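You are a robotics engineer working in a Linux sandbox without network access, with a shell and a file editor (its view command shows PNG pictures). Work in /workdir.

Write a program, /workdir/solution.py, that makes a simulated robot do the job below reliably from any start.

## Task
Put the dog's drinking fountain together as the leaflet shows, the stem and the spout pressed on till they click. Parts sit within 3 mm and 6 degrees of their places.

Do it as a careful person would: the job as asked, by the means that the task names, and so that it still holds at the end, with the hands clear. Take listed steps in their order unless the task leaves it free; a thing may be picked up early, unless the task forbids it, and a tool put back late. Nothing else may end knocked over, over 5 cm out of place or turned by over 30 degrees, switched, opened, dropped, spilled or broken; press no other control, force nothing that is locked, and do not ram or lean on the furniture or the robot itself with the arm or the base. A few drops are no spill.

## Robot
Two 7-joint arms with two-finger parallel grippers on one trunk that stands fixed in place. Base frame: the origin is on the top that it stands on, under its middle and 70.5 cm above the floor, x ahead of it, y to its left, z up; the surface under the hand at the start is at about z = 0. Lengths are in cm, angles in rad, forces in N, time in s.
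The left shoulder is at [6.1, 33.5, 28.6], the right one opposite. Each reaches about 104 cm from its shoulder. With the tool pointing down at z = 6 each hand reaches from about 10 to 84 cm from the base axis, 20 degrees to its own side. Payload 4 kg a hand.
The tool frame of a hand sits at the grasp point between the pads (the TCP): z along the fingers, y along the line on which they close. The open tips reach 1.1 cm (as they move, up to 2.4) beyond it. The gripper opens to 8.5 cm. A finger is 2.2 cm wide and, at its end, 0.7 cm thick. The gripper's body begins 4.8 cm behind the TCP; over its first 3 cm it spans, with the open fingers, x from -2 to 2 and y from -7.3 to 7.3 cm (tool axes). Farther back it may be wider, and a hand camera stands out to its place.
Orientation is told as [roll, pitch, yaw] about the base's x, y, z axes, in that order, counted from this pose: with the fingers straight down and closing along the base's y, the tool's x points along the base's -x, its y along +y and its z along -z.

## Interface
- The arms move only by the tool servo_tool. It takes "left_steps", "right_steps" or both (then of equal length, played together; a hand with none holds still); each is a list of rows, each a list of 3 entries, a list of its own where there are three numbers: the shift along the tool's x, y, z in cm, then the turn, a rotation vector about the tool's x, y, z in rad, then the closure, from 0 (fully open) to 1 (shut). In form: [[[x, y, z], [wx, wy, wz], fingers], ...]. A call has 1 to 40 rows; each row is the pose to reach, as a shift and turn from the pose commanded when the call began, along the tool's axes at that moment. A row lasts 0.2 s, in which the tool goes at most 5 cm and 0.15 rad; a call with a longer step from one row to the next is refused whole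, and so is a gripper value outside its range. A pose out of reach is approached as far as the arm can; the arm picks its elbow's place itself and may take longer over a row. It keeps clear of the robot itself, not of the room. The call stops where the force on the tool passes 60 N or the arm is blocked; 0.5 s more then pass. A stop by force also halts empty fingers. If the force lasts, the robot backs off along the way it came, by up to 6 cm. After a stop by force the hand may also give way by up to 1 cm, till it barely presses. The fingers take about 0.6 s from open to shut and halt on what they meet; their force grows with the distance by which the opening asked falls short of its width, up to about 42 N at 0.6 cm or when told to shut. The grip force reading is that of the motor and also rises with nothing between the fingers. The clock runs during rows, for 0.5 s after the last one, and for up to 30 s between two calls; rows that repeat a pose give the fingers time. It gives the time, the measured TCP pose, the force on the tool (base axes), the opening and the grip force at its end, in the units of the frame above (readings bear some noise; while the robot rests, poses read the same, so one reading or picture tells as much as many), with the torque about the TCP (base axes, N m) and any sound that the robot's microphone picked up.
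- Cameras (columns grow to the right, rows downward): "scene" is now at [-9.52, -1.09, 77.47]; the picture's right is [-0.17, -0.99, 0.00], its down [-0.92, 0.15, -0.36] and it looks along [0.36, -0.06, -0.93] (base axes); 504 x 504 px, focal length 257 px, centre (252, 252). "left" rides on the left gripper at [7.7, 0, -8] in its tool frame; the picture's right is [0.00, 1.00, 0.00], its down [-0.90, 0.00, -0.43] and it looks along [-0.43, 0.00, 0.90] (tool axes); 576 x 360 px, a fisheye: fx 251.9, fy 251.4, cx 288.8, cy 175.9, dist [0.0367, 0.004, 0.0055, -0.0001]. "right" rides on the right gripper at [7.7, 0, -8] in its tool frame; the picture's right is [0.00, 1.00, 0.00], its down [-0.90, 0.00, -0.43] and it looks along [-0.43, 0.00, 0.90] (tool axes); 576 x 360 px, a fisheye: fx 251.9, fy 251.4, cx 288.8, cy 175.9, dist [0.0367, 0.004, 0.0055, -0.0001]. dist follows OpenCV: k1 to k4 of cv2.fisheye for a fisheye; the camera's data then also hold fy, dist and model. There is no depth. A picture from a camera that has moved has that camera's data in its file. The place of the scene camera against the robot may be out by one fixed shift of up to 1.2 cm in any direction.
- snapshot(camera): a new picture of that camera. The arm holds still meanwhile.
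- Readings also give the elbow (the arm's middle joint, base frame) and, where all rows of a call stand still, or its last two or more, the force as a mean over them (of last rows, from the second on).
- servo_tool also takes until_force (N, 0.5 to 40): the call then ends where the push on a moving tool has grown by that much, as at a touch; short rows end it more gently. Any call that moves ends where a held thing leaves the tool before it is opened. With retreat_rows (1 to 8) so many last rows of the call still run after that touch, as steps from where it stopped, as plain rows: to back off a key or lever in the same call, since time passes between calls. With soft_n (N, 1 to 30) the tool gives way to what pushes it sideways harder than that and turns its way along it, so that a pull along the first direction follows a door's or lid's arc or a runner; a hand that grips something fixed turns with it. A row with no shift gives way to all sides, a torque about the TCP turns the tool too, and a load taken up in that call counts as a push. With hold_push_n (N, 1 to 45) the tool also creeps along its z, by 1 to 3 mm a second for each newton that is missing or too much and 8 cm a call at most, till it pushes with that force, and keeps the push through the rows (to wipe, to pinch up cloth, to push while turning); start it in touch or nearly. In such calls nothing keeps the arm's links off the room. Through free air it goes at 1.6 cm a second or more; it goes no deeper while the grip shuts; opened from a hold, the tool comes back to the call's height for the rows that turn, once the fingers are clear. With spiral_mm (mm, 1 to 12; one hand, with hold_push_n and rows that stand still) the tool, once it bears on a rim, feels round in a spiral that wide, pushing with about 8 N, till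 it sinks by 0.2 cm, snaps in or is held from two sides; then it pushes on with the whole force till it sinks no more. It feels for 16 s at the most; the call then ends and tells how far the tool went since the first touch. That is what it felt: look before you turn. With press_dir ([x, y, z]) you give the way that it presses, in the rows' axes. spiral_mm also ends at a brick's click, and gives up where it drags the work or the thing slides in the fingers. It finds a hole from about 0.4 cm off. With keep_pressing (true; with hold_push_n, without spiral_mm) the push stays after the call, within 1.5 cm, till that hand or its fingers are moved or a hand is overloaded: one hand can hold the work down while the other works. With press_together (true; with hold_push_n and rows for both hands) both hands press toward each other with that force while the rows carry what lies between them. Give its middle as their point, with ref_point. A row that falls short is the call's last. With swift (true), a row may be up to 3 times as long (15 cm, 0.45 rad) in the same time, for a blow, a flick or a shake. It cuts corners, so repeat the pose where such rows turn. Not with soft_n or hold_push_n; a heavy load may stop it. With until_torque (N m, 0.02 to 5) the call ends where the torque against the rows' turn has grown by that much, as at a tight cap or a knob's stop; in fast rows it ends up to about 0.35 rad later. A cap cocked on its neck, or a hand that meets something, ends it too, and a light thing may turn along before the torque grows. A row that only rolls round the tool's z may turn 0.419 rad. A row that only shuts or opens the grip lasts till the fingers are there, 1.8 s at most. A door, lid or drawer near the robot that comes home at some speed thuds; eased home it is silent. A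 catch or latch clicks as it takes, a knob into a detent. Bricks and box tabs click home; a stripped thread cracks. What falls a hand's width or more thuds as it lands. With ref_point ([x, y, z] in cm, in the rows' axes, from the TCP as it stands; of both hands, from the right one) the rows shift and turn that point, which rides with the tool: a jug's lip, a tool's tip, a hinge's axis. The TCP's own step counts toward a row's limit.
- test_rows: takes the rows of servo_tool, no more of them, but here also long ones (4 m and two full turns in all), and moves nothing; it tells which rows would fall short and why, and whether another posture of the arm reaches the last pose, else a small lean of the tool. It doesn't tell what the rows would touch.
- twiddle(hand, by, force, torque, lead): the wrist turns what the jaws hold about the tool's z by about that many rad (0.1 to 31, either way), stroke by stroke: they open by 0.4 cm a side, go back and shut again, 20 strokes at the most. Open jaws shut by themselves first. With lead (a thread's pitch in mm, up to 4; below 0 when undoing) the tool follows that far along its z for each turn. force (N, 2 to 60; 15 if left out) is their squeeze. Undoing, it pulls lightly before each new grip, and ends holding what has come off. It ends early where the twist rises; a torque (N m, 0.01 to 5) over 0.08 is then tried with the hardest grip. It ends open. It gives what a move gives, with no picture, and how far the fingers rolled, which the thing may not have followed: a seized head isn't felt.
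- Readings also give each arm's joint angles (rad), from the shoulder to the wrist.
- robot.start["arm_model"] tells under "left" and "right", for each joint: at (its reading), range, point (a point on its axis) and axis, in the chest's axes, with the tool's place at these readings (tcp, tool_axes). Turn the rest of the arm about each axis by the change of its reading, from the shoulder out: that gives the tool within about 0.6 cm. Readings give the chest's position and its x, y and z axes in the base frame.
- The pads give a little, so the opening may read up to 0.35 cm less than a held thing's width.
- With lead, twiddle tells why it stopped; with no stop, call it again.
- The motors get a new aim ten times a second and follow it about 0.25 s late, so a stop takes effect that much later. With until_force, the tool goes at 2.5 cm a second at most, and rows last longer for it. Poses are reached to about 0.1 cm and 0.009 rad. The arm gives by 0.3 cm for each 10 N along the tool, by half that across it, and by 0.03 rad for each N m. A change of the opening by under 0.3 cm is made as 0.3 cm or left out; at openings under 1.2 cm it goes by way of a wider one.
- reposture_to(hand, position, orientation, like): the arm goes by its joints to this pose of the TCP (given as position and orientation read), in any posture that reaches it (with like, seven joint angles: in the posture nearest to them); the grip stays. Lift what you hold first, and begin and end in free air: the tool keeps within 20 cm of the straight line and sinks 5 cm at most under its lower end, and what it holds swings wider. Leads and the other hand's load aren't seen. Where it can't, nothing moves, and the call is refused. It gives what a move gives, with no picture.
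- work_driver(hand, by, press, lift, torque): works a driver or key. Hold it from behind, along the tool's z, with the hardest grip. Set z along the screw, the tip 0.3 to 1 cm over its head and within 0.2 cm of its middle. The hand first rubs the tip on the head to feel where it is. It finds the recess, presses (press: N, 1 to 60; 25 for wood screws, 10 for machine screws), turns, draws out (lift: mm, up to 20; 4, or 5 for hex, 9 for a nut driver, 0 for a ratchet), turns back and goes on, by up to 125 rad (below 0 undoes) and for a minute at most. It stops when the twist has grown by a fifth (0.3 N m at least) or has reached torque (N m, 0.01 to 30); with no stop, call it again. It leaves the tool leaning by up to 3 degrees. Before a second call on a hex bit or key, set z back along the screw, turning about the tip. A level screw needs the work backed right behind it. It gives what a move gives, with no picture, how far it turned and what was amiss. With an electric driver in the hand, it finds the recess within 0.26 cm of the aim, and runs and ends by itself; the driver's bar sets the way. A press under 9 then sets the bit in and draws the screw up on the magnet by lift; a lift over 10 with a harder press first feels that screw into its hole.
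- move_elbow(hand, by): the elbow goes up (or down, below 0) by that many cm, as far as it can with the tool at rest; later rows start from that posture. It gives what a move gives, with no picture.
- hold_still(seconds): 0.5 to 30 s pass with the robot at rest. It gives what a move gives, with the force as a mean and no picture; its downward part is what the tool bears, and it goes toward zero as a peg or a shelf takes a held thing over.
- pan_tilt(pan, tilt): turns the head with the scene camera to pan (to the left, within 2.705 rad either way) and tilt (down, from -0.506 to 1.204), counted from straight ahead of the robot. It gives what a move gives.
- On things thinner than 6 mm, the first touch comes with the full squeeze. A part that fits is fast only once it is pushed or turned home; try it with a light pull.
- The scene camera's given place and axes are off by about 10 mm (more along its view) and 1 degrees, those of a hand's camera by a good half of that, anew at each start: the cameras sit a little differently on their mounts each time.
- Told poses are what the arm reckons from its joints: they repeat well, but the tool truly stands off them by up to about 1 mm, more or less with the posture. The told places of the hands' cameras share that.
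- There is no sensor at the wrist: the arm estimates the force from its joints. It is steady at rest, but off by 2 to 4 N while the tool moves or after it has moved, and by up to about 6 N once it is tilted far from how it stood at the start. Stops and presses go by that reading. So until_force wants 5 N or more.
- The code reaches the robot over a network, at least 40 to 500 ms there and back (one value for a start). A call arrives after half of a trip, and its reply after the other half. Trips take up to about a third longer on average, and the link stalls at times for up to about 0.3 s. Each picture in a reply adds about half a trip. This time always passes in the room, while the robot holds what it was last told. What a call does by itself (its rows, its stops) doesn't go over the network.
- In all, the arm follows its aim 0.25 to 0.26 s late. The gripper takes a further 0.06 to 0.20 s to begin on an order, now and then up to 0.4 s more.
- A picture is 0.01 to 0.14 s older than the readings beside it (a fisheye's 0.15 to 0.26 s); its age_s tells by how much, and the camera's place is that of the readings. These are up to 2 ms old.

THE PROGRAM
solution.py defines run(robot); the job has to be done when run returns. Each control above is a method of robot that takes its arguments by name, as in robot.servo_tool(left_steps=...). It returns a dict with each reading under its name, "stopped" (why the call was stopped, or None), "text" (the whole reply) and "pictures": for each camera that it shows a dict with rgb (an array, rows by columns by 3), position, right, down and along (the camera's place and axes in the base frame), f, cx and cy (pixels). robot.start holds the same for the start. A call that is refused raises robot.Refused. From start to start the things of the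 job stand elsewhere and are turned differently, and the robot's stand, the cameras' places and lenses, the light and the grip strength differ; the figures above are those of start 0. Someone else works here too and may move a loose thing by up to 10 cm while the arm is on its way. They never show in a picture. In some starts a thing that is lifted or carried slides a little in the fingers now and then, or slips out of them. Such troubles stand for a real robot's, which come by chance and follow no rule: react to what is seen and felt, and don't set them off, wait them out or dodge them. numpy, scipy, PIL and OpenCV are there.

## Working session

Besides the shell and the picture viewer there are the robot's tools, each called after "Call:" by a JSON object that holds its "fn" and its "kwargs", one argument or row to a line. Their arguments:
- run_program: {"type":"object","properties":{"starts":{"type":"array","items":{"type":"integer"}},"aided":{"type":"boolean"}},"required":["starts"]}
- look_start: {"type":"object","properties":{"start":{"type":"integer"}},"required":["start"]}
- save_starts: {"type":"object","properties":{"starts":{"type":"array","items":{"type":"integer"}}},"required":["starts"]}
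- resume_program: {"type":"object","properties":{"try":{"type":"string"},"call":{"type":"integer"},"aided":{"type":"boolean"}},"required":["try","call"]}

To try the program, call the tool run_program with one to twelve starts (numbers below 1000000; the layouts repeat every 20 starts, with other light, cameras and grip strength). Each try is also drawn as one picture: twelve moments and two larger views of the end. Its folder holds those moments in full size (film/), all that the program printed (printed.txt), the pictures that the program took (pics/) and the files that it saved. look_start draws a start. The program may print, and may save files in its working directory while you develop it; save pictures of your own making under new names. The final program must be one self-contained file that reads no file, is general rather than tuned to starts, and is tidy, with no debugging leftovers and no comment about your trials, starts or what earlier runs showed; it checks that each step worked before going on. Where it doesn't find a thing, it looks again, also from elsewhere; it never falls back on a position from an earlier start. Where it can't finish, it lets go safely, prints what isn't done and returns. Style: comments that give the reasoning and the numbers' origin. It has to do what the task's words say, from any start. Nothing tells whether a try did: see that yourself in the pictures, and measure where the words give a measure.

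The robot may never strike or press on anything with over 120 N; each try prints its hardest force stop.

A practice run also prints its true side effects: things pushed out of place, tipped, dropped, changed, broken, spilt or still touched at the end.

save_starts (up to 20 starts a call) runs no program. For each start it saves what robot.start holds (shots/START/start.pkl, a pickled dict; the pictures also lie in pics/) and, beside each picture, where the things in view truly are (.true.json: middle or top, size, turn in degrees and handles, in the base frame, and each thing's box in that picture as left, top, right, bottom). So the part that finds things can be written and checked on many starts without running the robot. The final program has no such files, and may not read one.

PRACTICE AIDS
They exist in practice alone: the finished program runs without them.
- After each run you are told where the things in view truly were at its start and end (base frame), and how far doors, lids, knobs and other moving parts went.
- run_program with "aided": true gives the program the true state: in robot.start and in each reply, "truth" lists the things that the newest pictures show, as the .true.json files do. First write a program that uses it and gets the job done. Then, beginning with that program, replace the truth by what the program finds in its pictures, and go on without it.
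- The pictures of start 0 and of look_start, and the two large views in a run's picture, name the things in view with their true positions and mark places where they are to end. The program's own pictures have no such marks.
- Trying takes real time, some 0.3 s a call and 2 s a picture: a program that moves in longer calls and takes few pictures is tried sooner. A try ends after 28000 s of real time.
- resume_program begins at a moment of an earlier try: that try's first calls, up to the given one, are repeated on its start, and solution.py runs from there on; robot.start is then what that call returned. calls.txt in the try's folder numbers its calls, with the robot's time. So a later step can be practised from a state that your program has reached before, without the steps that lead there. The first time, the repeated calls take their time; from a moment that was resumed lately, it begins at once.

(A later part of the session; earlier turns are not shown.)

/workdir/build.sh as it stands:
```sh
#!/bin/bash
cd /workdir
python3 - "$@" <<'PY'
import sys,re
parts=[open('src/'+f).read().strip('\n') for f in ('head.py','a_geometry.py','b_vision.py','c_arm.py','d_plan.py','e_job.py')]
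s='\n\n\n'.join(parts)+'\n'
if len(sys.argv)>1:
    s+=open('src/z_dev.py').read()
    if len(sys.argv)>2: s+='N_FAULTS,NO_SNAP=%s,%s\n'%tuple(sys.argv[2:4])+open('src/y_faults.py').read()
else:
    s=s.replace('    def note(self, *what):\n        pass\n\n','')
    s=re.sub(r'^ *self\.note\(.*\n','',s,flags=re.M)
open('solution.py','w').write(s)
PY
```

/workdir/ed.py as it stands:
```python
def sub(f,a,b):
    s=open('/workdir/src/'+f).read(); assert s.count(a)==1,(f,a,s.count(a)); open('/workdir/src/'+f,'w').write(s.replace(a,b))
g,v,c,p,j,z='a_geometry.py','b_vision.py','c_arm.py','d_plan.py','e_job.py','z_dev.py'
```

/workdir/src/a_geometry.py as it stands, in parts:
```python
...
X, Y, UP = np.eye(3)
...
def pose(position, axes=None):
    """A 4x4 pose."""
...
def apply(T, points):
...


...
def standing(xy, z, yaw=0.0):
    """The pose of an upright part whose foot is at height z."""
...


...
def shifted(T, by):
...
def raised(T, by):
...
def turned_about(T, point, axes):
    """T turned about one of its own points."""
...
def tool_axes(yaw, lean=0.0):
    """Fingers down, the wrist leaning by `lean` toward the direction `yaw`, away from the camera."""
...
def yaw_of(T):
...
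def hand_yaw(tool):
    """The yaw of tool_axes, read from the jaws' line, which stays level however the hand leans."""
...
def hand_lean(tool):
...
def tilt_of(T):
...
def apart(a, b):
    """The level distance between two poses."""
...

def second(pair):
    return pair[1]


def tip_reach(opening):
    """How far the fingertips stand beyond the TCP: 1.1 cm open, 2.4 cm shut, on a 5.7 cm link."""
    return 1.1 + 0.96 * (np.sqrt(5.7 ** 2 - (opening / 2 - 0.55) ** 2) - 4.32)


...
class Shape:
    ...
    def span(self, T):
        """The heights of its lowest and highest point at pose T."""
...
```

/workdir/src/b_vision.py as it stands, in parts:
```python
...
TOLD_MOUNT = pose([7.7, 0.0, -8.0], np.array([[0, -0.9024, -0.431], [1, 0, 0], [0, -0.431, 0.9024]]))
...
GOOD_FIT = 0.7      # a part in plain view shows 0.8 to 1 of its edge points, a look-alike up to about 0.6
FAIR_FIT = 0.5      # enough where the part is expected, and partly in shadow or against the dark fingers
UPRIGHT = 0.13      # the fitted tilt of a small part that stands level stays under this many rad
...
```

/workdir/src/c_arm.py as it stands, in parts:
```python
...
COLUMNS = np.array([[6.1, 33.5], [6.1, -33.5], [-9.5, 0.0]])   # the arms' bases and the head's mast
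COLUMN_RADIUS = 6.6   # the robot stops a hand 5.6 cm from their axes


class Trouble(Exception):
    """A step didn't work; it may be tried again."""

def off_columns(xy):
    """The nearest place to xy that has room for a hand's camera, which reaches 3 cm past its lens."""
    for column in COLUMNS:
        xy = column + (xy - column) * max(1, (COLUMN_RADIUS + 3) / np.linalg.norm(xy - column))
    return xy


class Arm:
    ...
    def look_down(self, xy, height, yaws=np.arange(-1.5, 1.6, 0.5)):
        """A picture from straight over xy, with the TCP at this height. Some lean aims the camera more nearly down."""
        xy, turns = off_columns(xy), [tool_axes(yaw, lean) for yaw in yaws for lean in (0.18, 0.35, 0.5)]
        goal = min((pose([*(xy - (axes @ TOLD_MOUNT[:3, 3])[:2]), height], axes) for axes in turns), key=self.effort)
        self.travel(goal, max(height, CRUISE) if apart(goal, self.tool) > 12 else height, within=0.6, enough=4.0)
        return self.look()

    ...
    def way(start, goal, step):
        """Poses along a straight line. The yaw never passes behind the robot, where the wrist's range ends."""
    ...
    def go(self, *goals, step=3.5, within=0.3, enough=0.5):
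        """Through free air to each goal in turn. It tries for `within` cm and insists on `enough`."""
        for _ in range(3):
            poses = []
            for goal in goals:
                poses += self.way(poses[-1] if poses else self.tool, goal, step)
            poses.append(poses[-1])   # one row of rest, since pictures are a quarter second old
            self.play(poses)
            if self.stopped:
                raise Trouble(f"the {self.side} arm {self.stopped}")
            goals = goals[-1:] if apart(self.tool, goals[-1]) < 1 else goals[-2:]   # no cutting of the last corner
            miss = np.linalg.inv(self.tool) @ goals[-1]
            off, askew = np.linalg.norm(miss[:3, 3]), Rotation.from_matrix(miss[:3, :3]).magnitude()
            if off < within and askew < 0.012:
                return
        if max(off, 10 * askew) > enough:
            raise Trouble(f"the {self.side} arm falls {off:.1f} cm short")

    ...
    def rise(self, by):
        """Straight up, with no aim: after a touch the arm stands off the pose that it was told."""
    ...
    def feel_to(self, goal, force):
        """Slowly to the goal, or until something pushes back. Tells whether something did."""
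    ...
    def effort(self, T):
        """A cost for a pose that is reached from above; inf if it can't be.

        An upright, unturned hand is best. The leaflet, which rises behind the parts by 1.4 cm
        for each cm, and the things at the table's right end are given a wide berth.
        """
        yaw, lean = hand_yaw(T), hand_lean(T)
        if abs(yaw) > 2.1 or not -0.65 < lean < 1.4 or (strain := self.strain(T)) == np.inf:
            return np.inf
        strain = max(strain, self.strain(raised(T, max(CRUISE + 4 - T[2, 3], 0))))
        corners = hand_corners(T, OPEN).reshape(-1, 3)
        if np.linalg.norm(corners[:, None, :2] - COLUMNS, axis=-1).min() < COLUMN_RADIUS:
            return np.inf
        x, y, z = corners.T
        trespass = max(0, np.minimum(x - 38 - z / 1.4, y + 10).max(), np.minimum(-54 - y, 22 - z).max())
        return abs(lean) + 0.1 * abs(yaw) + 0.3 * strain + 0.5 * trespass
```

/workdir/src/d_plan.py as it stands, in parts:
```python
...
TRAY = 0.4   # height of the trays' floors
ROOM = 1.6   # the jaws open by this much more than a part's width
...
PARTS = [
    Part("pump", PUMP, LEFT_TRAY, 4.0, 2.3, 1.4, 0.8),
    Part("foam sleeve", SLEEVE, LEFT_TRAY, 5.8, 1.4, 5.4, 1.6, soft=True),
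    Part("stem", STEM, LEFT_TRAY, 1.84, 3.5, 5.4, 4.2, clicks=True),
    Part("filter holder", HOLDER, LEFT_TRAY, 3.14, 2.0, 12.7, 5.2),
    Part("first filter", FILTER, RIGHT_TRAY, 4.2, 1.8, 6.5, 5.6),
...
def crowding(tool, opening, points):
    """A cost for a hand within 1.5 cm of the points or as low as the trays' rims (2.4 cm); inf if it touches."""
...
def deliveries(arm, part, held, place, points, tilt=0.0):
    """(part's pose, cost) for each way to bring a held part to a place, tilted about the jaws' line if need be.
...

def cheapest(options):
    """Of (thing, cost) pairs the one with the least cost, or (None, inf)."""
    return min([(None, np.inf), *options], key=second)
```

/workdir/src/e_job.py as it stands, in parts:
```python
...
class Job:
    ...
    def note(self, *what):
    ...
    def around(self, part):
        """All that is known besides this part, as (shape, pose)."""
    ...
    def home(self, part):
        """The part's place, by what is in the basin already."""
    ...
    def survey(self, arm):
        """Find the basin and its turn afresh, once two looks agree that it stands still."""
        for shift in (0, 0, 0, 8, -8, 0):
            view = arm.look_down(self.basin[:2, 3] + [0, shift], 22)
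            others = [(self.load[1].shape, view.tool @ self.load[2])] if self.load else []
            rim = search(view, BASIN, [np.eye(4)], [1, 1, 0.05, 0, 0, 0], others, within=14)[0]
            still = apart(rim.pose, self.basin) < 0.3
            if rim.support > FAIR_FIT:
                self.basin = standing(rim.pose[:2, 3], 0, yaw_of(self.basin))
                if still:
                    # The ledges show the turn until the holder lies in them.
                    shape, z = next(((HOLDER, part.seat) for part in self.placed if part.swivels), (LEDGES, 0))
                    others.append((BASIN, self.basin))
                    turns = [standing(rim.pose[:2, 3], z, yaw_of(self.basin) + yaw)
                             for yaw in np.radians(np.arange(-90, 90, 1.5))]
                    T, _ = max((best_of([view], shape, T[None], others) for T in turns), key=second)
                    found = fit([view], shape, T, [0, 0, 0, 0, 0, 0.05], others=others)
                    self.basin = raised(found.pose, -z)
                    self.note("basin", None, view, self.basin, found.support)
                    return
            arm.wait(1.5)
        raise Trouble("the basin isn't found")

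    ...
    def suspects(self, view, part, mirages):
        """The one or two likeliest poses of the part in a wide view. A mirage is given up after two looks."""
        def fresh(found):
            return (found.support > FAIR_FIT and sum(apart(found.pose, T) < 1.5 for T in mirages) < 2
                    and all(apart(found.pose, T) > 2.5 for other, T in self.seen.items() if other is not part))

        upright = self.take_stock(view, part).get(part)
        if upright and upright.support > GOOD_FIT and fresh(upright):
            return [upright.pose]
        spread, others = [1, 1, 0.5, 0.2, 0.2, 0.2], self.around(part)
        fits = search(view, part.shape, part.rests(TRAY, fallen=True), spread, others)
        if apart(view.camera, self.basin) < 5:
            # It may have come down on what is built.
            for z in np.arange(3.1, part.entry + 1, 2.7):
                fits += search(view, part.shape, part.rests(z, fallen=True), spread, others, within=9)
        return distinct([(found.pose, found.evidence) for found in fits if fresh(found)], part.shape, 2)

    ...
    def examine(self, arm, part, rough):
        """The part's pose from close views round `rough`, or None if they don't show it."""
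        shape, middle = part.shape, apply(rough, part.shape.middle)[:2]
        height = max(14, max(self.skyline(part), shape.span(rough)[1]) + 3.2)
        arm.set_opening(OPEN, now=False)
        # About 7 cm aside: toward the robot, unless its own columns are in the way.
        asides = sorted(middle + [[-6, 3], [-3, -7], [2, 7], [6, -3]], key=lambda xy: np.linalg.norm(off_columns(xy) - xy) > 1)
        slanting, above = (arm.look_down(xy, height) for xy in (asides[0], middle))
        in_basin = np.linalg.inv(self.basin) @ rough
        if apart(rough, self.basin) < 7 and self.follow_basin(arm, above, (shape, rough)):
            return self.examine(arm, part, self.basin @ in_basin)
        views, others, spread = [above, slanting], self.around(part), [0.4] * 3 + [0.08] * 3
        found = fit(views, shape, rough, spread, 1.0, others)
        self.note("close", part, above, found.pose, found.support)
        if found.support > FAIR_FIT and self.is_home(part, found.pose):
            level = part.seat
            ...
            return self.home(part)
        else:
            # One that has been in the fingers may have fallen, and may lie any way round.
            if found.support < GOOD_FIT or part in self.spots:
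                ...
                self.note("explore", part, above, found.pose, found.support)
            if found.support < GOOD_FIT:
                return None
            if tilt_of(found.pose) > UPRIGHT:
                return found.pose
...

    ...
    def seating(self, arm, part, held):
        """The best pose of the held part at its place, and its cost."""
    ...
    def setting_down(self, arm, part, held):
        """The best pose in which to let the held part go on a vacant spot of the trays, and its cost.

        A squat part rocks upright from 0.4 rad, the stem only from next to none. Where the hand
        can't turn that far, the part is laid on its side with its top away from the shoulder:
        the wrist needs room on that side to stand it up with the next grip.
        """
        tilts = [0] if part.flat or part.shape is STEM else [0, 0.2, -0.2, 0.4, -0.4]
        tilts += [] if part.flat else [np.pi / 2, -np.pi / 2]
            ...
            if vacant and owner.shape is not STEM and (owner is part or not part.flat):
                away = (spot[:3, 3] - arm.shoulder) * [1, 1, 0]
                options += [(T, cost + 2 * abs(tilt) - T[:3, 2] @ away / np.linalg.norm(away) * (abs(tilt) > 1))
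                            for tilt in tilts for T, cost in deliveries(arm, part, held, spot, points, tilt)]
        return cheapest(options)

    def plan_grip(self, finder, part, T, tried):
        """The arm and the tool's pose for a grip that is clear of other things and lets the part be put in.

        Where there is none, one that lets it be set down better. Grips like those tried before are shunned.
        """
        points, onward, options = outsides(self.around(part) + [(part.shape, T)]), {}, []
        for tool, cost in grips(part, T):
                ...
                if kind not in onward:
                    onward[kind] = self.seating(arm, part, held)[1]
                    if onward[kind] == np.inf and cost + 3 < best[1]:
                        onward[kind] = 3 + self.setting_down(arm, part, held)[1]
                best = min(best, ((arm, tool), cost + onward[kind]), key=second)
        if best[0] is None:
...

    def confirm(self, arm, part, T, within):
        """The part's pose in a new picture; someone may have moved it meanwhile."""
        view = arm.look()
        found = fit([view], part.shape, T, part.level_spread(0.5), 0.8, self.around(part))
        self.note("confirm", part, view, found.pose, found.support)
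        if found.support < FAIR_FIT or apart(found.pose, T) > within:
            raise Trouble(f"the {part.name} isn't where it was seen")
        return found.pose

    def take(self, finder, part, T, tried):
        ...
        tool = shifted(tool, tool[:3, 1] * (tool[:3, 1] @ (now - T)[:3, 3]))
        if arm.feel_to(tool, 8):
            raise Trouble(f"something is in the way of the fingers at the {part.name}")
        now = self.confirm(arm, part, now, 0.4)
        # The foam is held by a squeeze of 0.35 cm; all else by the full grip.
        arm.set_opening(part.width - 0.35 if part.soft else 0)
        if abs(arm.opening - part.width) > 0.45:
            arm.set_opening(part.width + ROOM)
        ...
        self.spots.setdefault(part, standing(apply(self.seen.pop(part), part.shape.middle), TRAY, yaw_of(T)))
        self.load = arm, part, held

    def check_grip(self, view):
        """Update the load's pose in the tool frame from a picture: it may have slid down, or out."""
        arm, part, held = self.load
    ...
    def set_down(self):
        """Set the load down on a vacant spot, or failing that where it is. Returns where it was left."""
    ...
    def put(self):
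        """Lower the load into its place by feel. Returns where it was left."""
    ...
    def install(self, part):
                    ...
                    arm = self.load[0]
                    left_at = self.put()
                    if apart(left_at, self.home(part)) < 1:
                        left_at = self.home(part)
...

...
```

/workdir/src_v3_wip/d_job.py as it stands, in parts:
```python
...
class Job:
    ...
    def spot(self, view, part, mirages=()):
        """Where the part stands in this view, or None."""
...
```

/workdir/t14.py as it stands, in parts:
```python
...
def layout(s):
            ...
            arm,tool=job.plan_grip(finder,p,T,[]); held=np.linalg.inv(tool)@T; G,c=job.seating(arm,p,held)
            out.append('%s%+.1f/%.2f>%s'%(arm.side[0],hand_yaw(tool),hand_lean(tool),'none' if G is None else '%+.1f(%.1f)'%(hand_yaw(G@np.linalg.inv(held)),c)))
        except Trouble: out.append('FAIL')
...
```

View /workdir/v/a.png

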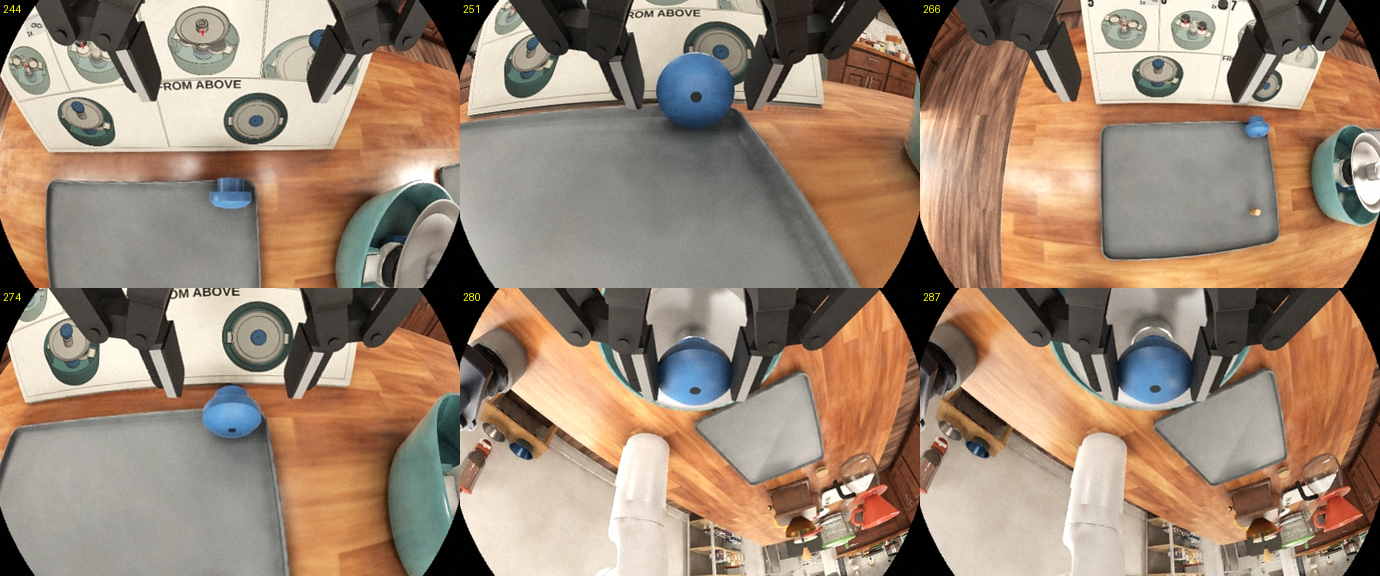

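```bash
cd /workdir && python3 - <<'E'
from ed import *
# ---- arm
sub(c,'''def off_columns(xy):
    """The nearest place to xy that has room for a hand's camera, which reaches 3 cm past its lens."""
    for column in COLUMNS:
''','''def viewpoint(xy):
    """The nearest place to xy that has room for a hand's camera, which reaches 3 cm past its lens."""
    xy = np.array([min(xy[0], LEAFLET_X - 1), max(xy[1], CLUTTER_Y + 2)])
    for column in COLUMNS:
''')
sub(c,'''COLUMN_RADIUS = 6.6   # the robot stops a hand 5.6 cm from their axes
''','''COLUMN_RADIUS = 6.6   # the robot stops a hand 5.6 cm from their axes
LEAFLET_X = 38.0      # the leaflet stands behind the left tray, 0.7 to 6 cm beyond this, rising by 1.4 cm a cm
CLUTTER_Y = -54.0     # the things at the table's right end, up to 22 cm tall, begin 7 cm or more beyond this
''')
sub(c,'''        xy, turns = off_columns(xy), [tool_axes(yaw, lean) for yaw in yaws for lean in (0.18, 0.35, 0.5)]
        goal = min((pose([*(xy - (axes @ TOLD_MOUNT[:3, 3])[:2]), height], axes) for axes in turns), key=self.effort)
''','''        turns = [tool_axes(yaw, lean) for yaw in yaws for lean in (0.18, 0.35, 0.5)]
        goals = [pose([*(viewpoint(xy) - (axes @ TOLD_MOUNT[:3, 3])[:2]), height], axes) for axes in turns]
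        goal, _ = cheapest((T, self.effort(T)) for T in goals)
        if goal is None:
            raise Trouble(f"the {self.side} arm can't look there")
''')
sub(c,'''            if self.stopped:
                raise Trouble(f"the {self.side} arm {self.stopped}")
''','''            if self.stopped or np.linalg.norm(self.force) > 12:   # the reading alone is off by up to 6 N
                self.rise(3)
                raise Trouble(f"the {self.side} arm has met something")
''')
sub(c,'''        An upright, unturned hand is best. The leaflet, which rises behind the parts by 1.4 cm
        for each cm, and the things at the table's right end are given a wide berth.
''','''        An upright, unturned hand is best, and one that stays away from the leaflet and the clutter.
''')
sub(c,'''        if np.linalg.norm(corners[:, None, :2] - COLUMNS, axis=-1).min() < COLUMN_RADIUS:
            return np.inf
        x, y, z = corners.T
        trespass = max(0, np.minimum(x - 38 - z / 1.4, y + 10).max(), np.minimum(-54 - y, 22 - z).max())
        return abs(lean) + 0.1 * abs(yaw) + 0.3 * strain + 0.5 * trespass
''','''        x, y, z = corners.T
        leaflet, clutter = np.minimum(x - LEAFLET_X - z / 1.4, y + 10), np.minimum(CLUTTER_Y - y, 22 - z)
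        trespass = max(0, leaflet.max(), clutter.max())
        # Only the fingers, after a part that stands there, may come that far; the forearm is wider than the wrist.
        if (trespass > 6 or (leaflet * (z > 12) + 1.5 * (z > 20)).max() > 0 and False
                or np.linalg.norm(corners[:, None, :2] - COLUMNS, axis=-1).min() < COLUMN_RADIUS):
            return np.inf
        return abs(lean) + 0.1 * abs(yaw) + 0.3 * strain + 0.5 * trespass
''')
sub(c,'''        # Only the fingers, after a part that stands there, may come that far; the forearm is wider than the wrist.
        if (trespass > 6 or (leaflet * (z > 12) + 1.5 * (z > 20)).max() > 0 and False
''','''        # Only the fingers may cross a line, after a part that stands there. The forearm is 1.5 cm wider than the wrist.
        if (trespass > 6 or leaflet[z > 12].max() > -1.5
''')
sub(p,'''

def cheapest(options):
    """Of (thing, cost) pairs the one with the least cost, or (None, inf)."""
    return min([(None, np.inf), *options], key=second)
''','\n')
sub(g,'''def second(pair):
    return pair[1]
''','''def second(pair):
    return pair[1]


def cheapest(options):
    """Of (thing, cost) pairs the one with the least cost, or (None, inf)."""
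    return min([(None, np.inf), *options], key=second)
''')
# ---- job
sub(j,'''        # About 7 cm aside: toward the robot, unless its own columns are in the way.
        asides = sorted(middle + [[-6, 3], [-3, -7], [2, 7], [6, -3]], key=lambda xy: np.linalg.norm(off_columns(xy) - xy) > 1)
''','''        # About 7 cm aside: toward the robot, if there is room.
        asides = sorted(middle + [[-6, 3], [-3, -7], [2, 7], [6, -3]], key=lambda xy: abs(viewpoint(xy) - xy).max() > 1)
''')
sub(j,'''            if found.support < GOOD_FIT:
                return None
''','''            if found.support < FAIR_FIT:   # in three close views a look-alike stays under this
                return None
''')
sub(j,'''            return (found.support > FAIR_FIT and sum(apart(found.pose, T) < 1.5 for T in mirages) < 2
''','''            xy = apply(found.pose, part.shape.middle)[:2]
            return (found.support > FAIR_FIT and abs(viewpoint(xy) - xy).max() < 4.5
                    and sum(apart(found.pose, T) < 1.5 for T in mirages) < 2
''')
sub(j,'''        """The one or two likeliest poses of the part in a wide view. A mirage is given up after two looks."""
''','''        """The one or two likeliest poses of the part in a wide view.

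        What is out of the hands' reach doesn't count, such as the leaflet's drawings, and a
        mirage is given up after two looks.
        """
''')
sub(j,'''                    self.basin = raised(found.pose, -z)
                    self.note("basin", None, view, self.basin, found.support)
                    return
''','''                    self.note("basin", None, view, raised(found.pose, -z), found.support)
                    if found.support > FAIR_FIT:
                        self.basin = raised(found.pose, -z)
                    if found.support > FAIR_FIT or z:
                        return
''')
sub(j,"# The ledges show the turn until the holder lies in them.","# The ledges show the turn until the holder lies in them; under the dish it matters no more.")
sub(j,'''        if found.support < FAIR_FIT or apart(found.pose, T) > within:
''','''        if found.support < FAIR_FIT or apart(found.pose, T) > within + 0.6 * (tilt_of(T) > UPRIGHT):
''')
sub(j,'''        """The part's pose in a new picture; someone may have moved it meanwhile."""
''','''        """The part's pose in a new picture; someone may have moved it meanwhile. A fallen one is known less well."""
''')
sub(j,'''        if arm.feel_to(tool, 8):
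            raise Trouble(f"something is in the way of the fingers at the {part.name}")
''','''        if arm.feel_to(tool, 8):
            # A tray's rim or floor may stop the tips just short of a fallen part; the pads still reach it.
            if arm.tool[2, 3] > tool[2, 3] + 0.7:
                raise Trouble(f"something is in the way of the fingers at the {part.name}")
            arm.rise(0.2)
''')
sub(j,'''        self.load = arm, part, held

    def check_grip''','''        self.load = arm, part, held
        tried.clear()

    def check_grip''')
sub(j,'''        """The arm and the tool's pose for a grip that is clear of other things and lets the part be put in.

        Where there is none, one that lets it be set down better. Grips like those tried before are shunned.
''','''        """The arm and the tool's pose for a grip that is clear of other things and lets the part be put in.

        A fallen part is to be set down instead, as is one that no grip suits. Grips like those
        that have just failed are shunned.
''')
sub(j,'''                    onward[kind] = self.seating(arm, part, held)[1]
                    if onward[kind] == np.inf and cost + 3 < best[1]:
                        onward[kind] = 3 + self.setting_down(arm, part, held)[1]
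''','''                    onward[kind] = self.seating(arm, part, held)[1] if tilt_of(T) < UPRIGHT else np.inf
                    if onward[kind] == np.inf and cost + 3 < best[1]:
                        onward[kind] = 3 + self.setting_down(arm, part, held)[1]
''')
sub(j,'''                    left_at = self.put()
''','''                    # The tilt of a fallen part is known to 12 degrees only; once stood up, it is gripped anew.
                    left_at = self.put() if tilt_of(T) < UPRIGHT else self.set_down()
''')
sub(j,'''        A squat part rocks upright from 0.4 rad, the stem only from next to none. Where the hand
        can't turn that far, the part is laid on its side with its top away from the shoulder:
        the wrist needs room on that side to stand it up with the next grip.
        """
''','''        A squat part rocks upright from 0.4 rad, the stem only from next to none. Where the hand
        can't turn that far, the part is laid on its side, so that the next grip can stand it up.
        """
''')
sub(j,'''                away = (spot[:3, 3] - arm.shoulder) * [1, 1, 0]
                options += [(T, cost + 2 * abs(tilt) - T[:3, 2] @ away / np.linalg.norm(away) * (abs(tilt) > 1))
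                            for tilt in tilts for T, cost in deliveries(arm, part, held, spot, points, tilt)]
        return cheapest(options)
''','''                options += [(T, cost + 2 * abs(tilt) + (self.righting(part, T, points) if abs(tilt) > 1 else 0))
                            for tilt in tilts for T, cost in deliveries(arm, part, held, spot, points, tilt)]
        return cheapest(options)

    def righting(self, part, T, points):
        """The cost of the grip that can stand a lying part up: leaning toward its top, on the camera's side."""
        axes = tool_axes(np.arctan2(-T[1, 2], -T[0, 2]), -0.4)
        tool = pose(apply(T, UP * part.grip) - 1.6 * axes[:, 2], axes)
        return min(5, min(arm.effort(tool) for arm in self.sighted) + crowding(tool, part.width + ROOM, points))
''')
sub(j,'''        for _ in range(3):
            goal, _ = self.seating(*self.load)
''','''        for _ in range(3):
            goal, _ = self.seating(*self.load)
''')
E
./build.sh dev 2 0; python3 -c "import solution"; cat t15.py | head -40; grep -n "^def \|^class " ds.py dev.py
```

```text
"""suspects on the drop dataset"""
from t11 import *
from t14 import layout
from multiprocessing import Pool
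D=[d for d in drops() if len(d[5])==4 and d[4]>3 or d[1]<40]
def one(k):
    run,c,part,p,tilt,vs=D[k]; t0=time.process_time(); v=vs[0]
    job=layout(int(run.split('start')[1])); 
    b=[t for t in v.truth if t['name']=='fountain basin']
    if b: job.basin=standing(b[0]['centre'][:2],0,np.radians(b[0]['yaw']))
    [job.seen.pop(q) for q in list(job.seen) if q.shape is part.shape]; job.seen.update({q:T for q in PARTS[4:6] if q is not part for T in true(v,q)[:1] if np.linalg.norm(T[:2,3]-p[:2])>2})
    S=job.suspects(v,part,[])
    return '%s %d %s tilt %d at %s cam %s:'%(run[-2:],c,part.name,tilt,p.round(0),v.camera[:3,3].round(0))+' '.join('[d %.1f t %.0f s %.2f]'%(np.linalg.norm(apply(T,part.shape.middle)-p),np.degrees(tilt_of(T)),judge([v],part.shape,T,job.around(part)).support) for T in S)+' cpu %.0f'%(time.process_time()-t0)
cv2.setNumThreads(1)
with Pool(2) as P:
    for l in P.imap(one,range(len(D))): print(l,flush=True)
ds.py:5:def views(run):
ds.py:16:def notes(run,kind):
ds.py:19:def true(v,part):
dev.py:6:def overlay(v,items,z=3,crop=None):
dev.py:17:def sheet(ims,cols,out='/workdir/v/a.png'):
```

```bash
cd /workdir && cat > t25.py <<'E'
"""offline recovery planning from fallen poses"""
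from t14 import *
from scipy.spatial import cKDTree
from collections import Counter
rng=np.random.default_rng(int(sys.argv[1])); n=0; C=Counter(); WH=[int(a) for a in sys.argv[3]]
while n<int(sys.argv[2]):
    s=rng.integers(20); job=layout(s); k=rng.choice(WH); part=PARTS[k]
    if len(job.seen)<8: continue
    for p in PARTS[:k]: job.spots[p]=job.seen.pop(p); job.placed[p]=np.linalg.inv(job.basin)@job.home(p)
    job.spots[part]=job.seen.pop(part); u=rng.uniform(0,1)**2
    xy=job.spots[part][:2,3]*(1-u)+job.basin[:2,3]*u+rng.normal(0,3.5,2); tilt=rng.choice([90,90,90,180] if not part.flat else [15])
    T=turned_about(np.eye(4),part.shape.middle,Rotation.from_euler('yz',[tilt,rng.uniform(0,360)],degrees=True).as_matrix()); T=shifted(T,[*xy,TRAY-part.shape.span(T)[0]])
    pts=apply(T,part.shape.hull); oth=np.vstack([apply(T2,sh.hull) for sh,T2 in job.around(part)])
    if cKDTree(oth).query(pts)[0].min()<0.6 or min(apart(T,T2) for sh,T2 in job.around(part))<3 or pts[:,0].max()>40: continue
    n+=1; out=[]; t0=time.process_time(); T0=T; res='many'
    for i in range(6):
        job.seen[part]=T; finder=max(job.sighted,key=lambda a:a.out*(T[1,3]-job.basin[1,3]))
        try: arm,tool=job.plan_grip(finder,part,T,[])
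        except Trouble: res='nogrip'; break
        held=np.linalg.inv(tool)@T; job.seen.pop(part); o='%s%+.1f/%.2f'%(arm.side[0],hand_yaw(tool),hand_lean(tool))
        if tilt_of(T)<UPRIGHT and job.seating(arm,part,held)[0] is not None: res=i; break
        G,c=job.setting_down(arm,part,held); tl=G@np.linalg.inv(held); out.append(o+'>%+.1f/%.2f t%.1f'%(hand_yaw(tl),hand_lean(tl),tilt_of(G)))
        T=standing(apply(G,part.shape.middle),TRAY,yaw_of(G)) if tilt_of(G)<0.45 else G
    C[part.name,tilt,res]+=1
    if res not in(1,2,3): print(s,part.name,tilt,apply(T0,part.shape.middle).round(0),'basin %.0f'%np.linalg.norm(apply(T0,part.shape.middle)[:2]-job.basin[:2,3]),res,' | '.join(out[:3]),'cpu %.0f'%(time.process_time()-t0),flush=True)
print(sorted((k[0],int(k[1]),str(k[2]),v) for k,v in C.items()))
E
python3 - <<'E'
from t14 import *
job=layout(0); bad=0
for arm in job.arms:
    m=np.zeros((7,9),int)
    for i,x in enumerate(range(17,38,3)):
        for k,y in enumerate(range(-22,5,3)):
            for height,yaw in ((24,1.4*arm.out),(14,0)):
                turns=[tool_axes(yaw,l) for l in (.18,.35,.5)]
                m[i,k]+=min(arm.effort(pose([*(viewpoint((x,y))-(a@TOLD_MOUNT[:3,3])[:2]),height],a)) for a in turns)==np.inf
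    print(arm.side,m.sum(),np.argwhere(m).tolist())
    for h in (14,18,24):
      print([(x,y) for x in range(8,42,4) for y in range(-56,56,4) if arm.out*y>-20 and min(arm.effort(pose([*(viewpoint((x,y))-(a@TOLD_MOUNT[:3,3])[:2]),h],a)) for a in [tool_axes(yaw,l) for yaw in np.arange(-1.5,1.6,.5) for l in (.18,.35,.5)])==np.inf])
E
(timeout 550 python3 t25.py 1 40 2 > /tmp/a.txt & timeout 550 python3 t25.py 2 40 0147 > /tmp/b.txt; wait; cat /tmp/a.txt /tmp/b.txt)
```

```text
right 1 [[0, 0]]
[]
[]
[]
left 2 [[5, 0], [6, 0]]
[]
[]
[]
[('stem', 90, '1', 18), ('stem', 90, '2', 12), ('stem', 180, '2', 10)]
5 pump 90 [24. 19.  2.] basin 25 nogrip  cpu 0
2 first filter 90 [ 23. -16.   2.] basin 14 nogrip  cpu 0
3 foam sleeve 90 [16. 21.  3.] basin 30 nogrip  cpu 0
19 pump 90 [23. 11.  2.] basin 22 nogrip  cpu 0
[('first filter', 90, '1', 6), ('first filter', 90, 'nogrip', 1), ('first filter', 180, '2', 1), ('foam sleeve', 90, '1', 5), ('foam sleeve', 90, '2', 1), ('foam sleeve', 90, 'nogrip', 1), ('foam sleeve', 180, '2', 4), ('pump', 90, '1', 2), ('pump', 90, '2', 1), ('pump', 90, 'nogrip', 2), ('pump', 180, '2', 4), ('spout', 90, '1', 9), ('spout', 180, '2', 3)]
```

Call:
{"fn": "run_program", "kwargs": {
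  "starts": [20,22,26,34],
  "aided": true
}}

```text
start 20: the program ran to its end; ended at 552 s after 309 calls; force stops 0; side effects: none; picture: runs/025_start20/film.png
truly, at the start (base frame, cm): fountain basin middle [28.1, -7.3, 3.5], turned -78.0 degrees; fountain pump middle [23.7, 22.6, 2.7], turned -80.0 degrees; foam sleeve middle [22.1, 32.0, 1.6], turned -80.0 degrees; filter holder middle [32.3, 30.2, 1.9], turned -80.0 degrees; drinking dish middle [29.1, -44.3, 1.7], turned -97.0 degrees; carbon filter middle [26.3, -29.4, 1.5], turned -97.0 degrees; carbon filter middle [35.3, -30.5, 1.5], turned -97.0 degrees; riser stem middle [25.1, 14.7, 4.7], turned -80.0 degrees; fountain spout middle [35.0, 16.0, 2.0], turned -80.0 degrees; fountain leaflet middle [54.0, 18.0, 13.3], turned -90.0 degrees; filter tray middle [29.7, -39.4, 0.6], turned -97.0 degrees
truly, at the end (base frame, cm): fountain basin middle [28.1, -7.3, 3.5], turned -78.0 degrees; foam sleeve middle [28.1, -7.4, 2.8], turned -124.0 degrees; filter holder middle [28.1, -7.2, 6.7], turned -77.0 degrees; drinking dish middle [28.1, -7.3, 9.5], turned -55.0 degrees; carbon filter middle [29.0, -11.4, 6.7], turned -154.0 degrees; carbon filter middle [27.1, -3.1, 6.7], turned -153.0 degrees; riser stem middle [28.1, -7.3, 8.5], turned -95.0 degrees; fountain spout middle [28.1, -7.3, 12.9], turned -106.0 degrees; coffee mill crank middle [29.0, -78.7, 19.8], turned to 0.0 degrees (shut 0.0, open 360.0); coffee dripper middle [50.7, -67.8, 15.9], turned 170.0 degrees; filter tray middle [29.7, -39.4, 0.6], turned -97.0 degrees; coffee pad middle [40.0, -62.5, 1.8], turned 0.0 degrees; coffee pad middle [40.0, -62.5, 0.6], turned 0.0 degrees; coffee mill middle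 [29.0, -72.0, 8.3], turned -90.0 degrees; coffee mill drawer middle [26.8, -72.0, 3.2], slid to 0.0 (shut 0.0, open 7.5); coffee carafe middle [50.4, -67.7, 5.8], turned 170.0 degrees
truly, parts that move: coffee mill drawer slides from 0 (shut) to 75 (open) mm: 0 at the start, 0 to 0 on the way, 0 at the end; coffee mill crank turns from 0 (shut) to 360 (open) degrees: 0 at the start, 0 to 0 on the way, 0 at the end
FAULT: dropping foam sleeve [19.81 32.02  7.92]
the foam sleeve has left the fingers
the foam sleeve stops 0.5 cm above its place; lining it up again
FAULT: dropping spout [33.25 -7.31 14.5 ]
the spout has left the fingers
lowest elbow 36.5 cpu 138 t 552.3

start 22: the program ran to its end; ended at 595 s after 309 calls; force stops 0; side effects: none; picture: runs/025_start22/film.png
truly, at the start (base frame, cm): fountain basin middle [22.9, -2.3, 3.5], turned -97.0 degrees; fountain pump middle [21.7, 25.2, 2.7], turned -90.0 degrees; foam sleeve middle [21.7, 34.7, 1.6], turned -90.0 degrees; filter holder middle [31.5, 31.2, 1.9], turned -90.0 degrees; drinking dish middle [26.0, -39.7, 1.7], turned -92.0 degrees; carbon filter middle [21.9, -25.1, 1.5], turned -92.0 degrees; carbon filter middle [30.9, -25.3, 1.5], turned -92.0 degrees; riser stem middle [21.7, 17.2, 4.7], turned -90.0 degrees; fountain spout middle [31.7, 16.7, 2.0], turned -90.0 degrees; fountain leaflet middle [49.0, 23.0, 13.3], turned -90.0 degrees; pump tray middle [26.7, 27.2, 1.2], turned -90.0 degrees; filter tray middle [26.1, -34.7, 0.6], turned -92.0 degrees
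truly, at the end (base frame, cm): fountain basin middle [22.9, -2.3, 3.5], turned -97.0 degrees; foam sleeve middle [23.0, -2.3, 2.8], turned -90.0 degrees; filter holder middle [23.0, -2.2, 6.7], turned -97.0 degrees; drinking dish middle [23.1, -2.2, 9.5], turned -62.0 degrees; carbon filter middle [23.6, 2.0, 6.7], turned -64.0 degrees; carbon filter middle [22.6, -6.4, 6.7], turned -178.0 degrees; riser stem middle [23.0, -2.2, 8.5], turned -76.0 degrees; fountain spout middle [23.0, -2.2, 12.9], turned -85.0 degrees; coffee dripper middle [45.7, -62.8, 15.9], turned 170.0 degrees; coffee mill crank middle [24.0, -73.7, 19.8], turned to 0.0 degrees (shut 0.0, open 360.0); coffee pad middle [35.0, -57.5, 1.8], turned 0.0 degrees; coffee pad middle [35.0, -57.5, 0.6], turned 0.0 degrees; coffee mill middle [24.0, -67.0, 8.3], turned -90.0 degrees; coffee carafe middle [45.4, -62.7, 5.8], turned 170.0 degrees; coffee mill drawer middle [21.8, -67.0, 3.2], slid to 0.0 (shut 0.0, open 7.5); filter tray middle [26.1, -34.7, 0.6], turned -92.0 degrees
truly, parts that move: coffee mill crank turns from 0 (shut) to 360 (open) degrees: 0 at the start, 0 to 0 on the way, 0 at the end; coffee mill drawer slides from 0 (shut) to 75 (open) mm: 0 at the start, 0 to 0 on the way, 0 at the end
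FAULT: dropping pump [18.87 24.53 11.85]
the pump has left the fingers
FAULT: dropping spout [29.09 16.71  7.18]
the spout has left the fingers
lowest elbow 35.3 cpu 126 t 595.3

start 26: the program ran to its end; ended at 1576 s after 496 calls; force stops 0; side effects: none; picture: runs/025_start26/film.png
truly, at the start (base frame, cm): fountain basin middle [27.8, -15.8, 3.5], turned -98.0 degrees; fountain pump middle [23.1, 15.7, 2.7], turned -88.0 degrees; foam sleeve middle [22.6, 25.2, 1.6], turned -88.0 degrees; filter holder middle [32.6, 22.1, 1.9], turned -88.0 degrees; drinking dish middle [29.7, -51.1, 1.7], turned -87.0 degrees; carbon filter middle [24.4, -36.9, 1.5], turned -87.0 degrees; carbon filter middle [33.4, -36.4, 1.5], turned -87.0 degrees; riser stem middle [23.4, 7.7, 4.7], turned -88.0 degrees; fountain spout middle [33.4, 7.7, 2.0], turned -88.0 degrees; coffee dripper middle [50.7, -72.8, 15.9], turned 170.0 degrees; coffee pad middle [40.0, -67.5, 1.8], turned 0.0 degrees; coffee pad middle [40.0, -67.5, 0.6], turned 0.0 degrees; coffee carafe middle [50.4, -72.7, 5.8], turned 170.0 degrees; filter tray middle [29.4, -46.1, 0.6], turned -87.0 degrees; coffee mill crank middle [29.0, -83.7, 19.8], turned to 0.0 degrees (shut 0.0, open 360.0); coffee mill middle [29.0, -77.0, 8.3], turned -90.0 degrees
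truly, at the end (base frame, cm): fountain basin middle [27.8, -15.8, 3.5], turned -98.0 degrees; filter holder middle [27.7, -15.8, 6.7], turned -98.0 degrees; drinking dish middle [27.7, -15.9, 9.5], turned 3.0 degrees; carbon filter middle [28.3, -11.6, 6.7], turned -12.0 degrees; carbon filter middle [27.0, -20.0, 6.7], turned -158.0 degrees; riser stem middle [27.7, -15.9, 8.5], turned -102.0 degrees; fountain spout middle [32.7, -15.1, 10.4], turned -97.0 degrees; filter tray middle [29.4, -46.1, 0.6], turned -87.0 degrees; coffee pad middle [40.0, -67.5, 1.8], turned 0.0 degrees; coffee dripper middle [50.7, -72.8, 15.9], turned 170.0 degrees; coffee pad middle [40.0, -67.5, 0.6], turned 0.0 degrees; coffee mill crank middle [29.0, -83.7, 19.8], turned to 0.0 degrees (shut 0.0, open 360.0); coffee mill middle [29.0, -77.0, 8.3], turned -90.0 degrees; coffee mill drawer middle [26.8, -77.0, 3.2], slid to 0.0 (shut 0.0, open 7.5); coffee carafe middle [50.4, -72.7, 5.8], turned 170.0 degrees; pump tray middle [27.9, 17.9, 1.2], turned -88.0 degrees
truly, parts that move: coffee mill crank turns from 0 (shut) to 360 (open) degrees: 0 at the start, 0 to 0 on the way, 0 at the end; coffee mill drawer slides from 0 (shut) to 75 (open) mm: 0 at the start, 0 to 0 on the way, 0 at the end
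FAULT: dropping pump [20.59 14.25  7.13]
the pump has left the fingers
the spout isn't where it was seen
something is in the way of the fingers at the spout
FAULT: dropping spout [ 31.79 -12.3   14.55]
the spout has left the fingers
the spout isn't where it was seen
the fingers can't get at the spout
the spout isn't found; not done: spout
lowest elbow 41.39 cpu 733 t 1575.9

start 34: the program ran to its end; ended at 610 s after 335 calls; force stops 0; side effects: none; picture: runs/025_start34/film.png
truly, at the start (base frame, cm): fountain basin middle [23.3, -11.4, 3.5], turned -89.0 degrees; fountain pump middle [19.9, 23.6, 2.7], turned -93.0 degrees; foam sleeve middle [20.4, 33.0, 1.6], turned -93.0 degrees; filter holder middle [30.0, 29.0, 1.9], turned -93.0 degrees; drinking dish middle [24.9, -46.7, 1.7], turned -94.0 degrees; carbon filter middle [21.3, -31.9, 1.5], turned -94.0 degrees; carbon filter middle [30.3, -32.5, 1.5], turned -94.0 degrees; riser stem middle [19.4, 15.6, 4.7], turned -93.0 degrees; fountain spout middle [29.4, 14.5, 2.0], turned -93.0 degrees; fountain leaflet middle [49.0, 18.0, 13.3], turned -90.0 degrees; filter tray middle [25.2, -41.7, 0.6], turned -94.0 degrees; coffee dripper middle [45.7, -67.8, 15.9], turned 170.0 degrees; coffee pad middle [35.0, -62.5, 1.8], turned 0.0 degrees; coffee pad middle [35.0, -62.5, 0.6], turned 0.0 degrees; coffee carafe middle [45.4, -67.7, 5.8], turned 170.0 degrees
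truly, at the end (base frame, cm): fountain basin middle [23.3, -11.4, 3.5], turned -89.0 degrees; filter holder middle [23.4, -11.4, 6.7], turned -89.0 degrees; drinking dish middle [23.3, -11.5, 9.5], turned -19.0 degrees; carbon filter middle [23.5, -15.6, 6.7], turned -137.0 degrees; riser stem middle [23.4, -11.5, 8.5], turned -60.0 degrees; fountain spout middle [23.4, -11.5, 12.9], turned -96.0 degrees; coffee dripper middle [45.7, -67.8, 15.9], turned 170.0 degrees; coffee pad middle [35.0, -62.5, 1.8], turned 0.0 degrees; filter tray middle [25.2, -41.7, 0.6], turned -94.0 degrees; coffee mill crank middle [24.0, -78.7, 19.8], turned to 0.0 degrees (shut 0.0, open 360.0); coffee pad middle [35.0, -62.5, 0.6], turned 0.0 degrees; coffee mill middle [24.0, -72.0, 8.3], turned -90.0 degrees; coffee carafe middle [45.4, -67.7, 5.8], turned 170.0 degrees; coffee mill drawer middle [21.8, -72.0, 3.2], slid to 0.0 (shut 0.0, open 7.5); pump tray middle [25.0, 25.3, 1.2], turned -93.0 degrees; cup of coffee beans middle [31.0, -83.0, 3.5], turned 0.0 degrees
truly, parts that move: coffee mill crank turns from 0 (shut) to 360 (open) degrees: 0 at the start, 0 to 0 on the way, 0 at the end; coffee mill drawer slides from 0 (shut) to 75 (open) mm: 0 at the start, 0 to 0 on the way, 0 at the end
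FAULT: dropping pump [17.51 22.78 10.17]
the pump has left the fingers
the pump isn't where it was seen
the pump isn't where it was seen
FAULT: dropping first filter [ 28.59 -28.33  14.54]
the first filter has left the fingers
lowest elbow 35.51 cpu 161 t 610.2
```

```bash
cd /workdir && python3 ver.py 025; grep -B16 -A60 "dropping spout" runs/025_start26/dev.txt | grep -v " spot \| mate " | cut -c1-150 | head -60;  grep -A30 "dropping pump" runs/025_start34/dev.txt | grep -v " spot \| mate " | cut -c1-150 | head -24
```

```text
025_start20 pump 0.00/+0.0/0 sleeve 0.10/+0.0/0 holder 0.10/+0.0/0 dish 0.00/+0.0/0 stem 0.00/+0.0/0 spout 0.00/+0.0/0 filter+ 0.03/+0.0/0 filter- 0.16/+0.0/0 8
025_start22 pump 0.14/+0.0/0 sleeve 0.10/+0.0/0 holder 0.14/+0.0/0 dish 0.22/+0.0/0 stem 0.14/+0.0/0 spout 0.14/+0.0/0 filter+ 0.22/+0.0/0 filter- 0.23/+0.0/0 8
025_start26 pump 0.14/+0.0/0 sleeve 0.00/+0.0/0 holder 0.10/+0.0/0 dish 0.14/+0.0/0 stem 0.14/+0.0/0 spout 4.95/-2.5/63 !! filter+ 0.22/+0.0/0 filter- 0.09/+0.0/0 8
025_start34 pump 0.14/+0.0/0 sleeve 0.00/+0.0/0 holder 0.10/+0.0/0 dish 0.10/+0.0/0 stem 0.14/+0.0/0 spout 0.14/+0.0/0 filter+ 0.13/+0.0/0 filter- 0.07/+0.0/0 8
  .226 close dish 0.91 [ 27.74 -16.02   8.18] err [ 0.04 -0.12 -0.02] tilt 0/0
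  .233 close spout 1.00 [33.37  7.67  0.45] err [-0.01 -0.03 -0.  ] tilt 1/0
  .233 plan spout left yaw -0.00 lean -0.00 cost 0.36 [33.4   7.65  3.49]
  .235 confirm spout 0.00 [32.91  7.49  0.4 ] err [ 6.11  0.19 -0.05] tilt 0/0
the spout isn't where it was seen
  .242 close spout 1.00 [26.74  7.34  0.44] err [-0.04  0.04 -0.01] tilt 1/0
  .242 plan spout left yaw 1.31 lean -0.00 cost 1.02 [26.77  7.33  3.49]
  .244 confirm spout 0.94 [26.8   7.39  0.4 ] err [-0.    0.09 -0.05] tilt 0/0
something is in the way of the fingers at the spout
  .252 close spout 1.00 [26.76  7.36  0.47] err [-0.04  0.04  0.02] tilt 1/0
  .252 plan spout left yaw -0.79 lean -0.00 cost 1.83 [26.76  7.31  3.49]
  .254 confirm spout 0.96 [26.81  7.33  0.4 ] err [ 0.01  0.03 -0.05] tilt 0/0
  .256 confirm spout 0.96 [26.8   7.35  0.4 ] err [-0.    0.05 -0.05] tilt 0/0
FAULT: dropping spout [ 31.79 -12.3   14.55]
  .264 grip spout 0.00 [0.02 0.05 3.21] err [ 0.05 -0.9   5.6 ] tilt 1/63
the spout has left the fingers
  .276 close spout 0.18 [37.04  3.49  2.21] err [ 4.4  20.06 -7.7 ] tilt 72/63
  .278 explore spout 0.42 [37.98  3.97  1.91] err [ 4.84 20.23 -9.43] tilt 127/63
  .282 close spout 0.21 [ 21.65 -10.8    5.92] err [-11.07   4.19  -6.02] tilt 176/63
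  .284 explore spout 0.41 [25.41 -8.11  8.05] err [-6.59  6.78 -3.71] tilt 152/63
  .290 close spout 0.17 [ 36.41 -33.06   2.95] err [  3.81 -16.41  -7.53] tilt 93/63
  .292 explore spout 0.55 [ 38.99 -32.57   1.92] err [  5.05 -17.76  -9.37] tilt 125/63
  .292 plan spout right yaw 0.23 lean -0.15 cost 7.70 [ 36.93 -33.06   1.97]
  .294 confirm spout 0.33 [ 38.62 -32.67   1.92] err [  4.68 -17.86  -9.37] tilt 125/63
the spout isn't where it was seen
  .307 close spout 0.22 [37.    3.29  2.41] err [ 4.3  19.91 -7.72] tilt 80/63
  .309 explore spout 0.43 [38.18  3.83  1.72] err [ 4.89 20.2  -9.34] tilt 115/63
  .313 close spout 0.38 [22.12 -9.73  8.4 ] err [-10.3    5.04  -3.48] tilt 164/63
  .315 explore spout 0.46 [25.64 -7.42  7.02] err [-6.02  7.11 -4.39] tilt 130/63
  .328 close spout 0.23 [35.84 51.37  2.43] err [ 3.14 68.02 -8.07] tilt 94/63
  .330 explore spout 0.26 [29.97 56.24  1.1 ] err [-2.73 70.81 -7.85] tilt 20/63
  .334 close spout 0.22 [36.36 33.22  2.08] err [ 3.37 46.81 -8.18] tilt 85/63
  .336 explore spout 0.47 [36.34 32.88  1.56] err [ 3.59 46.5  -9.31] tilt 108/63
  .342 close spout 0.19 [25.23 52.65  2.43] err [-7.44 69.26 -7.62] tilt 77/63
  .344 explore spout 0.40 [22.27 55.11  4.04] err [-10.44  68.67  -6.48] tilt 95/63
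  .350 close spout 0.19 [36.84  3.41  2.5 ] err [ 4.03 20.06 -7.85] tilt 88/63
  .352 explore spout 0.44 [38.61  4.72  1.71] err [ 4.81 20.26 -9.7 ] tilt 130/63
  .356 close spout 0.27 [19.61  2.83  1.11] err [-13.08  19.46  -9.07] tilt 82/63
  .358 explore spout 0.46 [17.78  4.51  1.65] err [-13.39  19.78  -8.94] tilt 97/63
  .367 close spout 0.15 [ 38.38 -14.03   3.51] err [ 5.25  1.19 -8.37] tilt 163/63
  .369 explore spout 0.34 [ 35.29 -14.07   1.39] err [ 2.88 -0.2  -8.11] tilt 55/63
  .373 close spout 0.16 [ 37.39 -31.02   1.35] err [  4.65 -17.43  -8.69] tilt 77/63
  .375 explore spout 0.47 [ 39.13 -32.47   1.81] err [  5.09 -17.75  -9.28] tilt 116/63
  .381 close spout 0.31 [ 28.62 -24.42   3.38] err [-3.99 -9.12 -8.55] tilt 172/63
  .383 explore spout 0.27 [ 28.74 -24.32   3.53] err [-3.96 -9.05 -8.41] tilt 174/63
  .387 close spout 0.33 [ 28.58 -31.28   1.97] err [ -4.18 -17.73  -8.35] tilt 87/63
  .389 explore spout 0.38 [ 26.89 -31.48   2.12] err [ -5.73 -17.92  -8.39] tilt 94/63
  .395 close spout 0.25 [ 24.11 -25.07   2.18] err [-8.04 -8.58 -7.81] tilt 75/63
  .397 explore spout 0.51 [ 24.19 -25.01   2.88] err [-7.98 -8.52 -7.07] tilt 73/63
the fingers can't get at the spout
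  .409 close spout 0.11 [28.29  2.88  3.11] err [-4.46 19.5  -7.  ] tilt 79/63
  .411 explore spout 0.35 [30.48  2.86  1.61] err [-2.29 19.51 -8.9 ] tilt 94/63
  .415 close spout 0.44 [25.81 -7.85  8.81] err [-6.6   6.92 -3.08] tilt 163/63
  .417 explore spout 0.47 [29.62 -6.99  6.34] err [-3.    6.89 -5.01] tilt 128/63
  .423 close spout 0.38 [ 24.37 -25.21   3.02] err [-7.75 -8.75 -6.9 ] tilt 72/63
  .425 explore spout 0.49 [ 23.85 -23.66   7.83] err [-7.65 -8.36 -3.52] tilt 128/63
  .436 close spout 0.23 [34.14 52.79  2.96] err [ 1.5  69.44 -7.52] tilt 93/63
  .438 explore spout 0.27 [30.51 55.07  1.1 ] err [-2.41 70.21 -7.76] tilt 8/63
  .442 close spout 0.26 [35.13 34.68  2.87] err [ 2.46 48.23 -7.51] tilt 89/63
  .444 explore spout 0.48 [36.74 32.64  1.84] err [ 3.68 46.42 -9.29] tilt 118/63
FAULT: dropping pump [17.51 22.78 10.17]
   #40 t=71.9 ['heard: thud', 'stops so far: 1']
   #41 t=73.5 ['stops so far: 1']
   #42 t=75.7 ['stops so far: 1']
   #43 t=76.7 ['stops so far: 1']
   #44 t=79.7 ['stops so far: 1']
  .45 grip pump 0.00 [-1.11  0.02  3.77] err [ 10.81 -33.63  10.35] tilt 1/0
the pump has left the fingers
   #46 t=83.6 ['stops so far: 1']
   #48 t=92.8 ['stops so far: 1']
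   #50 t=101.7 ['stops so far: 1']
   #51 t=104.9 ['stops so far: 1']
   #53 t=115.4 ['stops so far: 1']
   #55 t=116.8 ['stops so far: 1']
  .56 close pump 0.00 [29.96 10.49  0.22] err [ 12.62 -11.83  -0.19] tilt 6/0
   #57 t=118.4 ['stops so far: 1']
  .58 explore pump 0.43 [29.68 13.83  0.86] err [ 12.14 -10.01  -0.18] tilt 44/0
   #59 t=135.1 ['stops so far: 1']
   #61 t=143.1 ['stops so far: 1']
```

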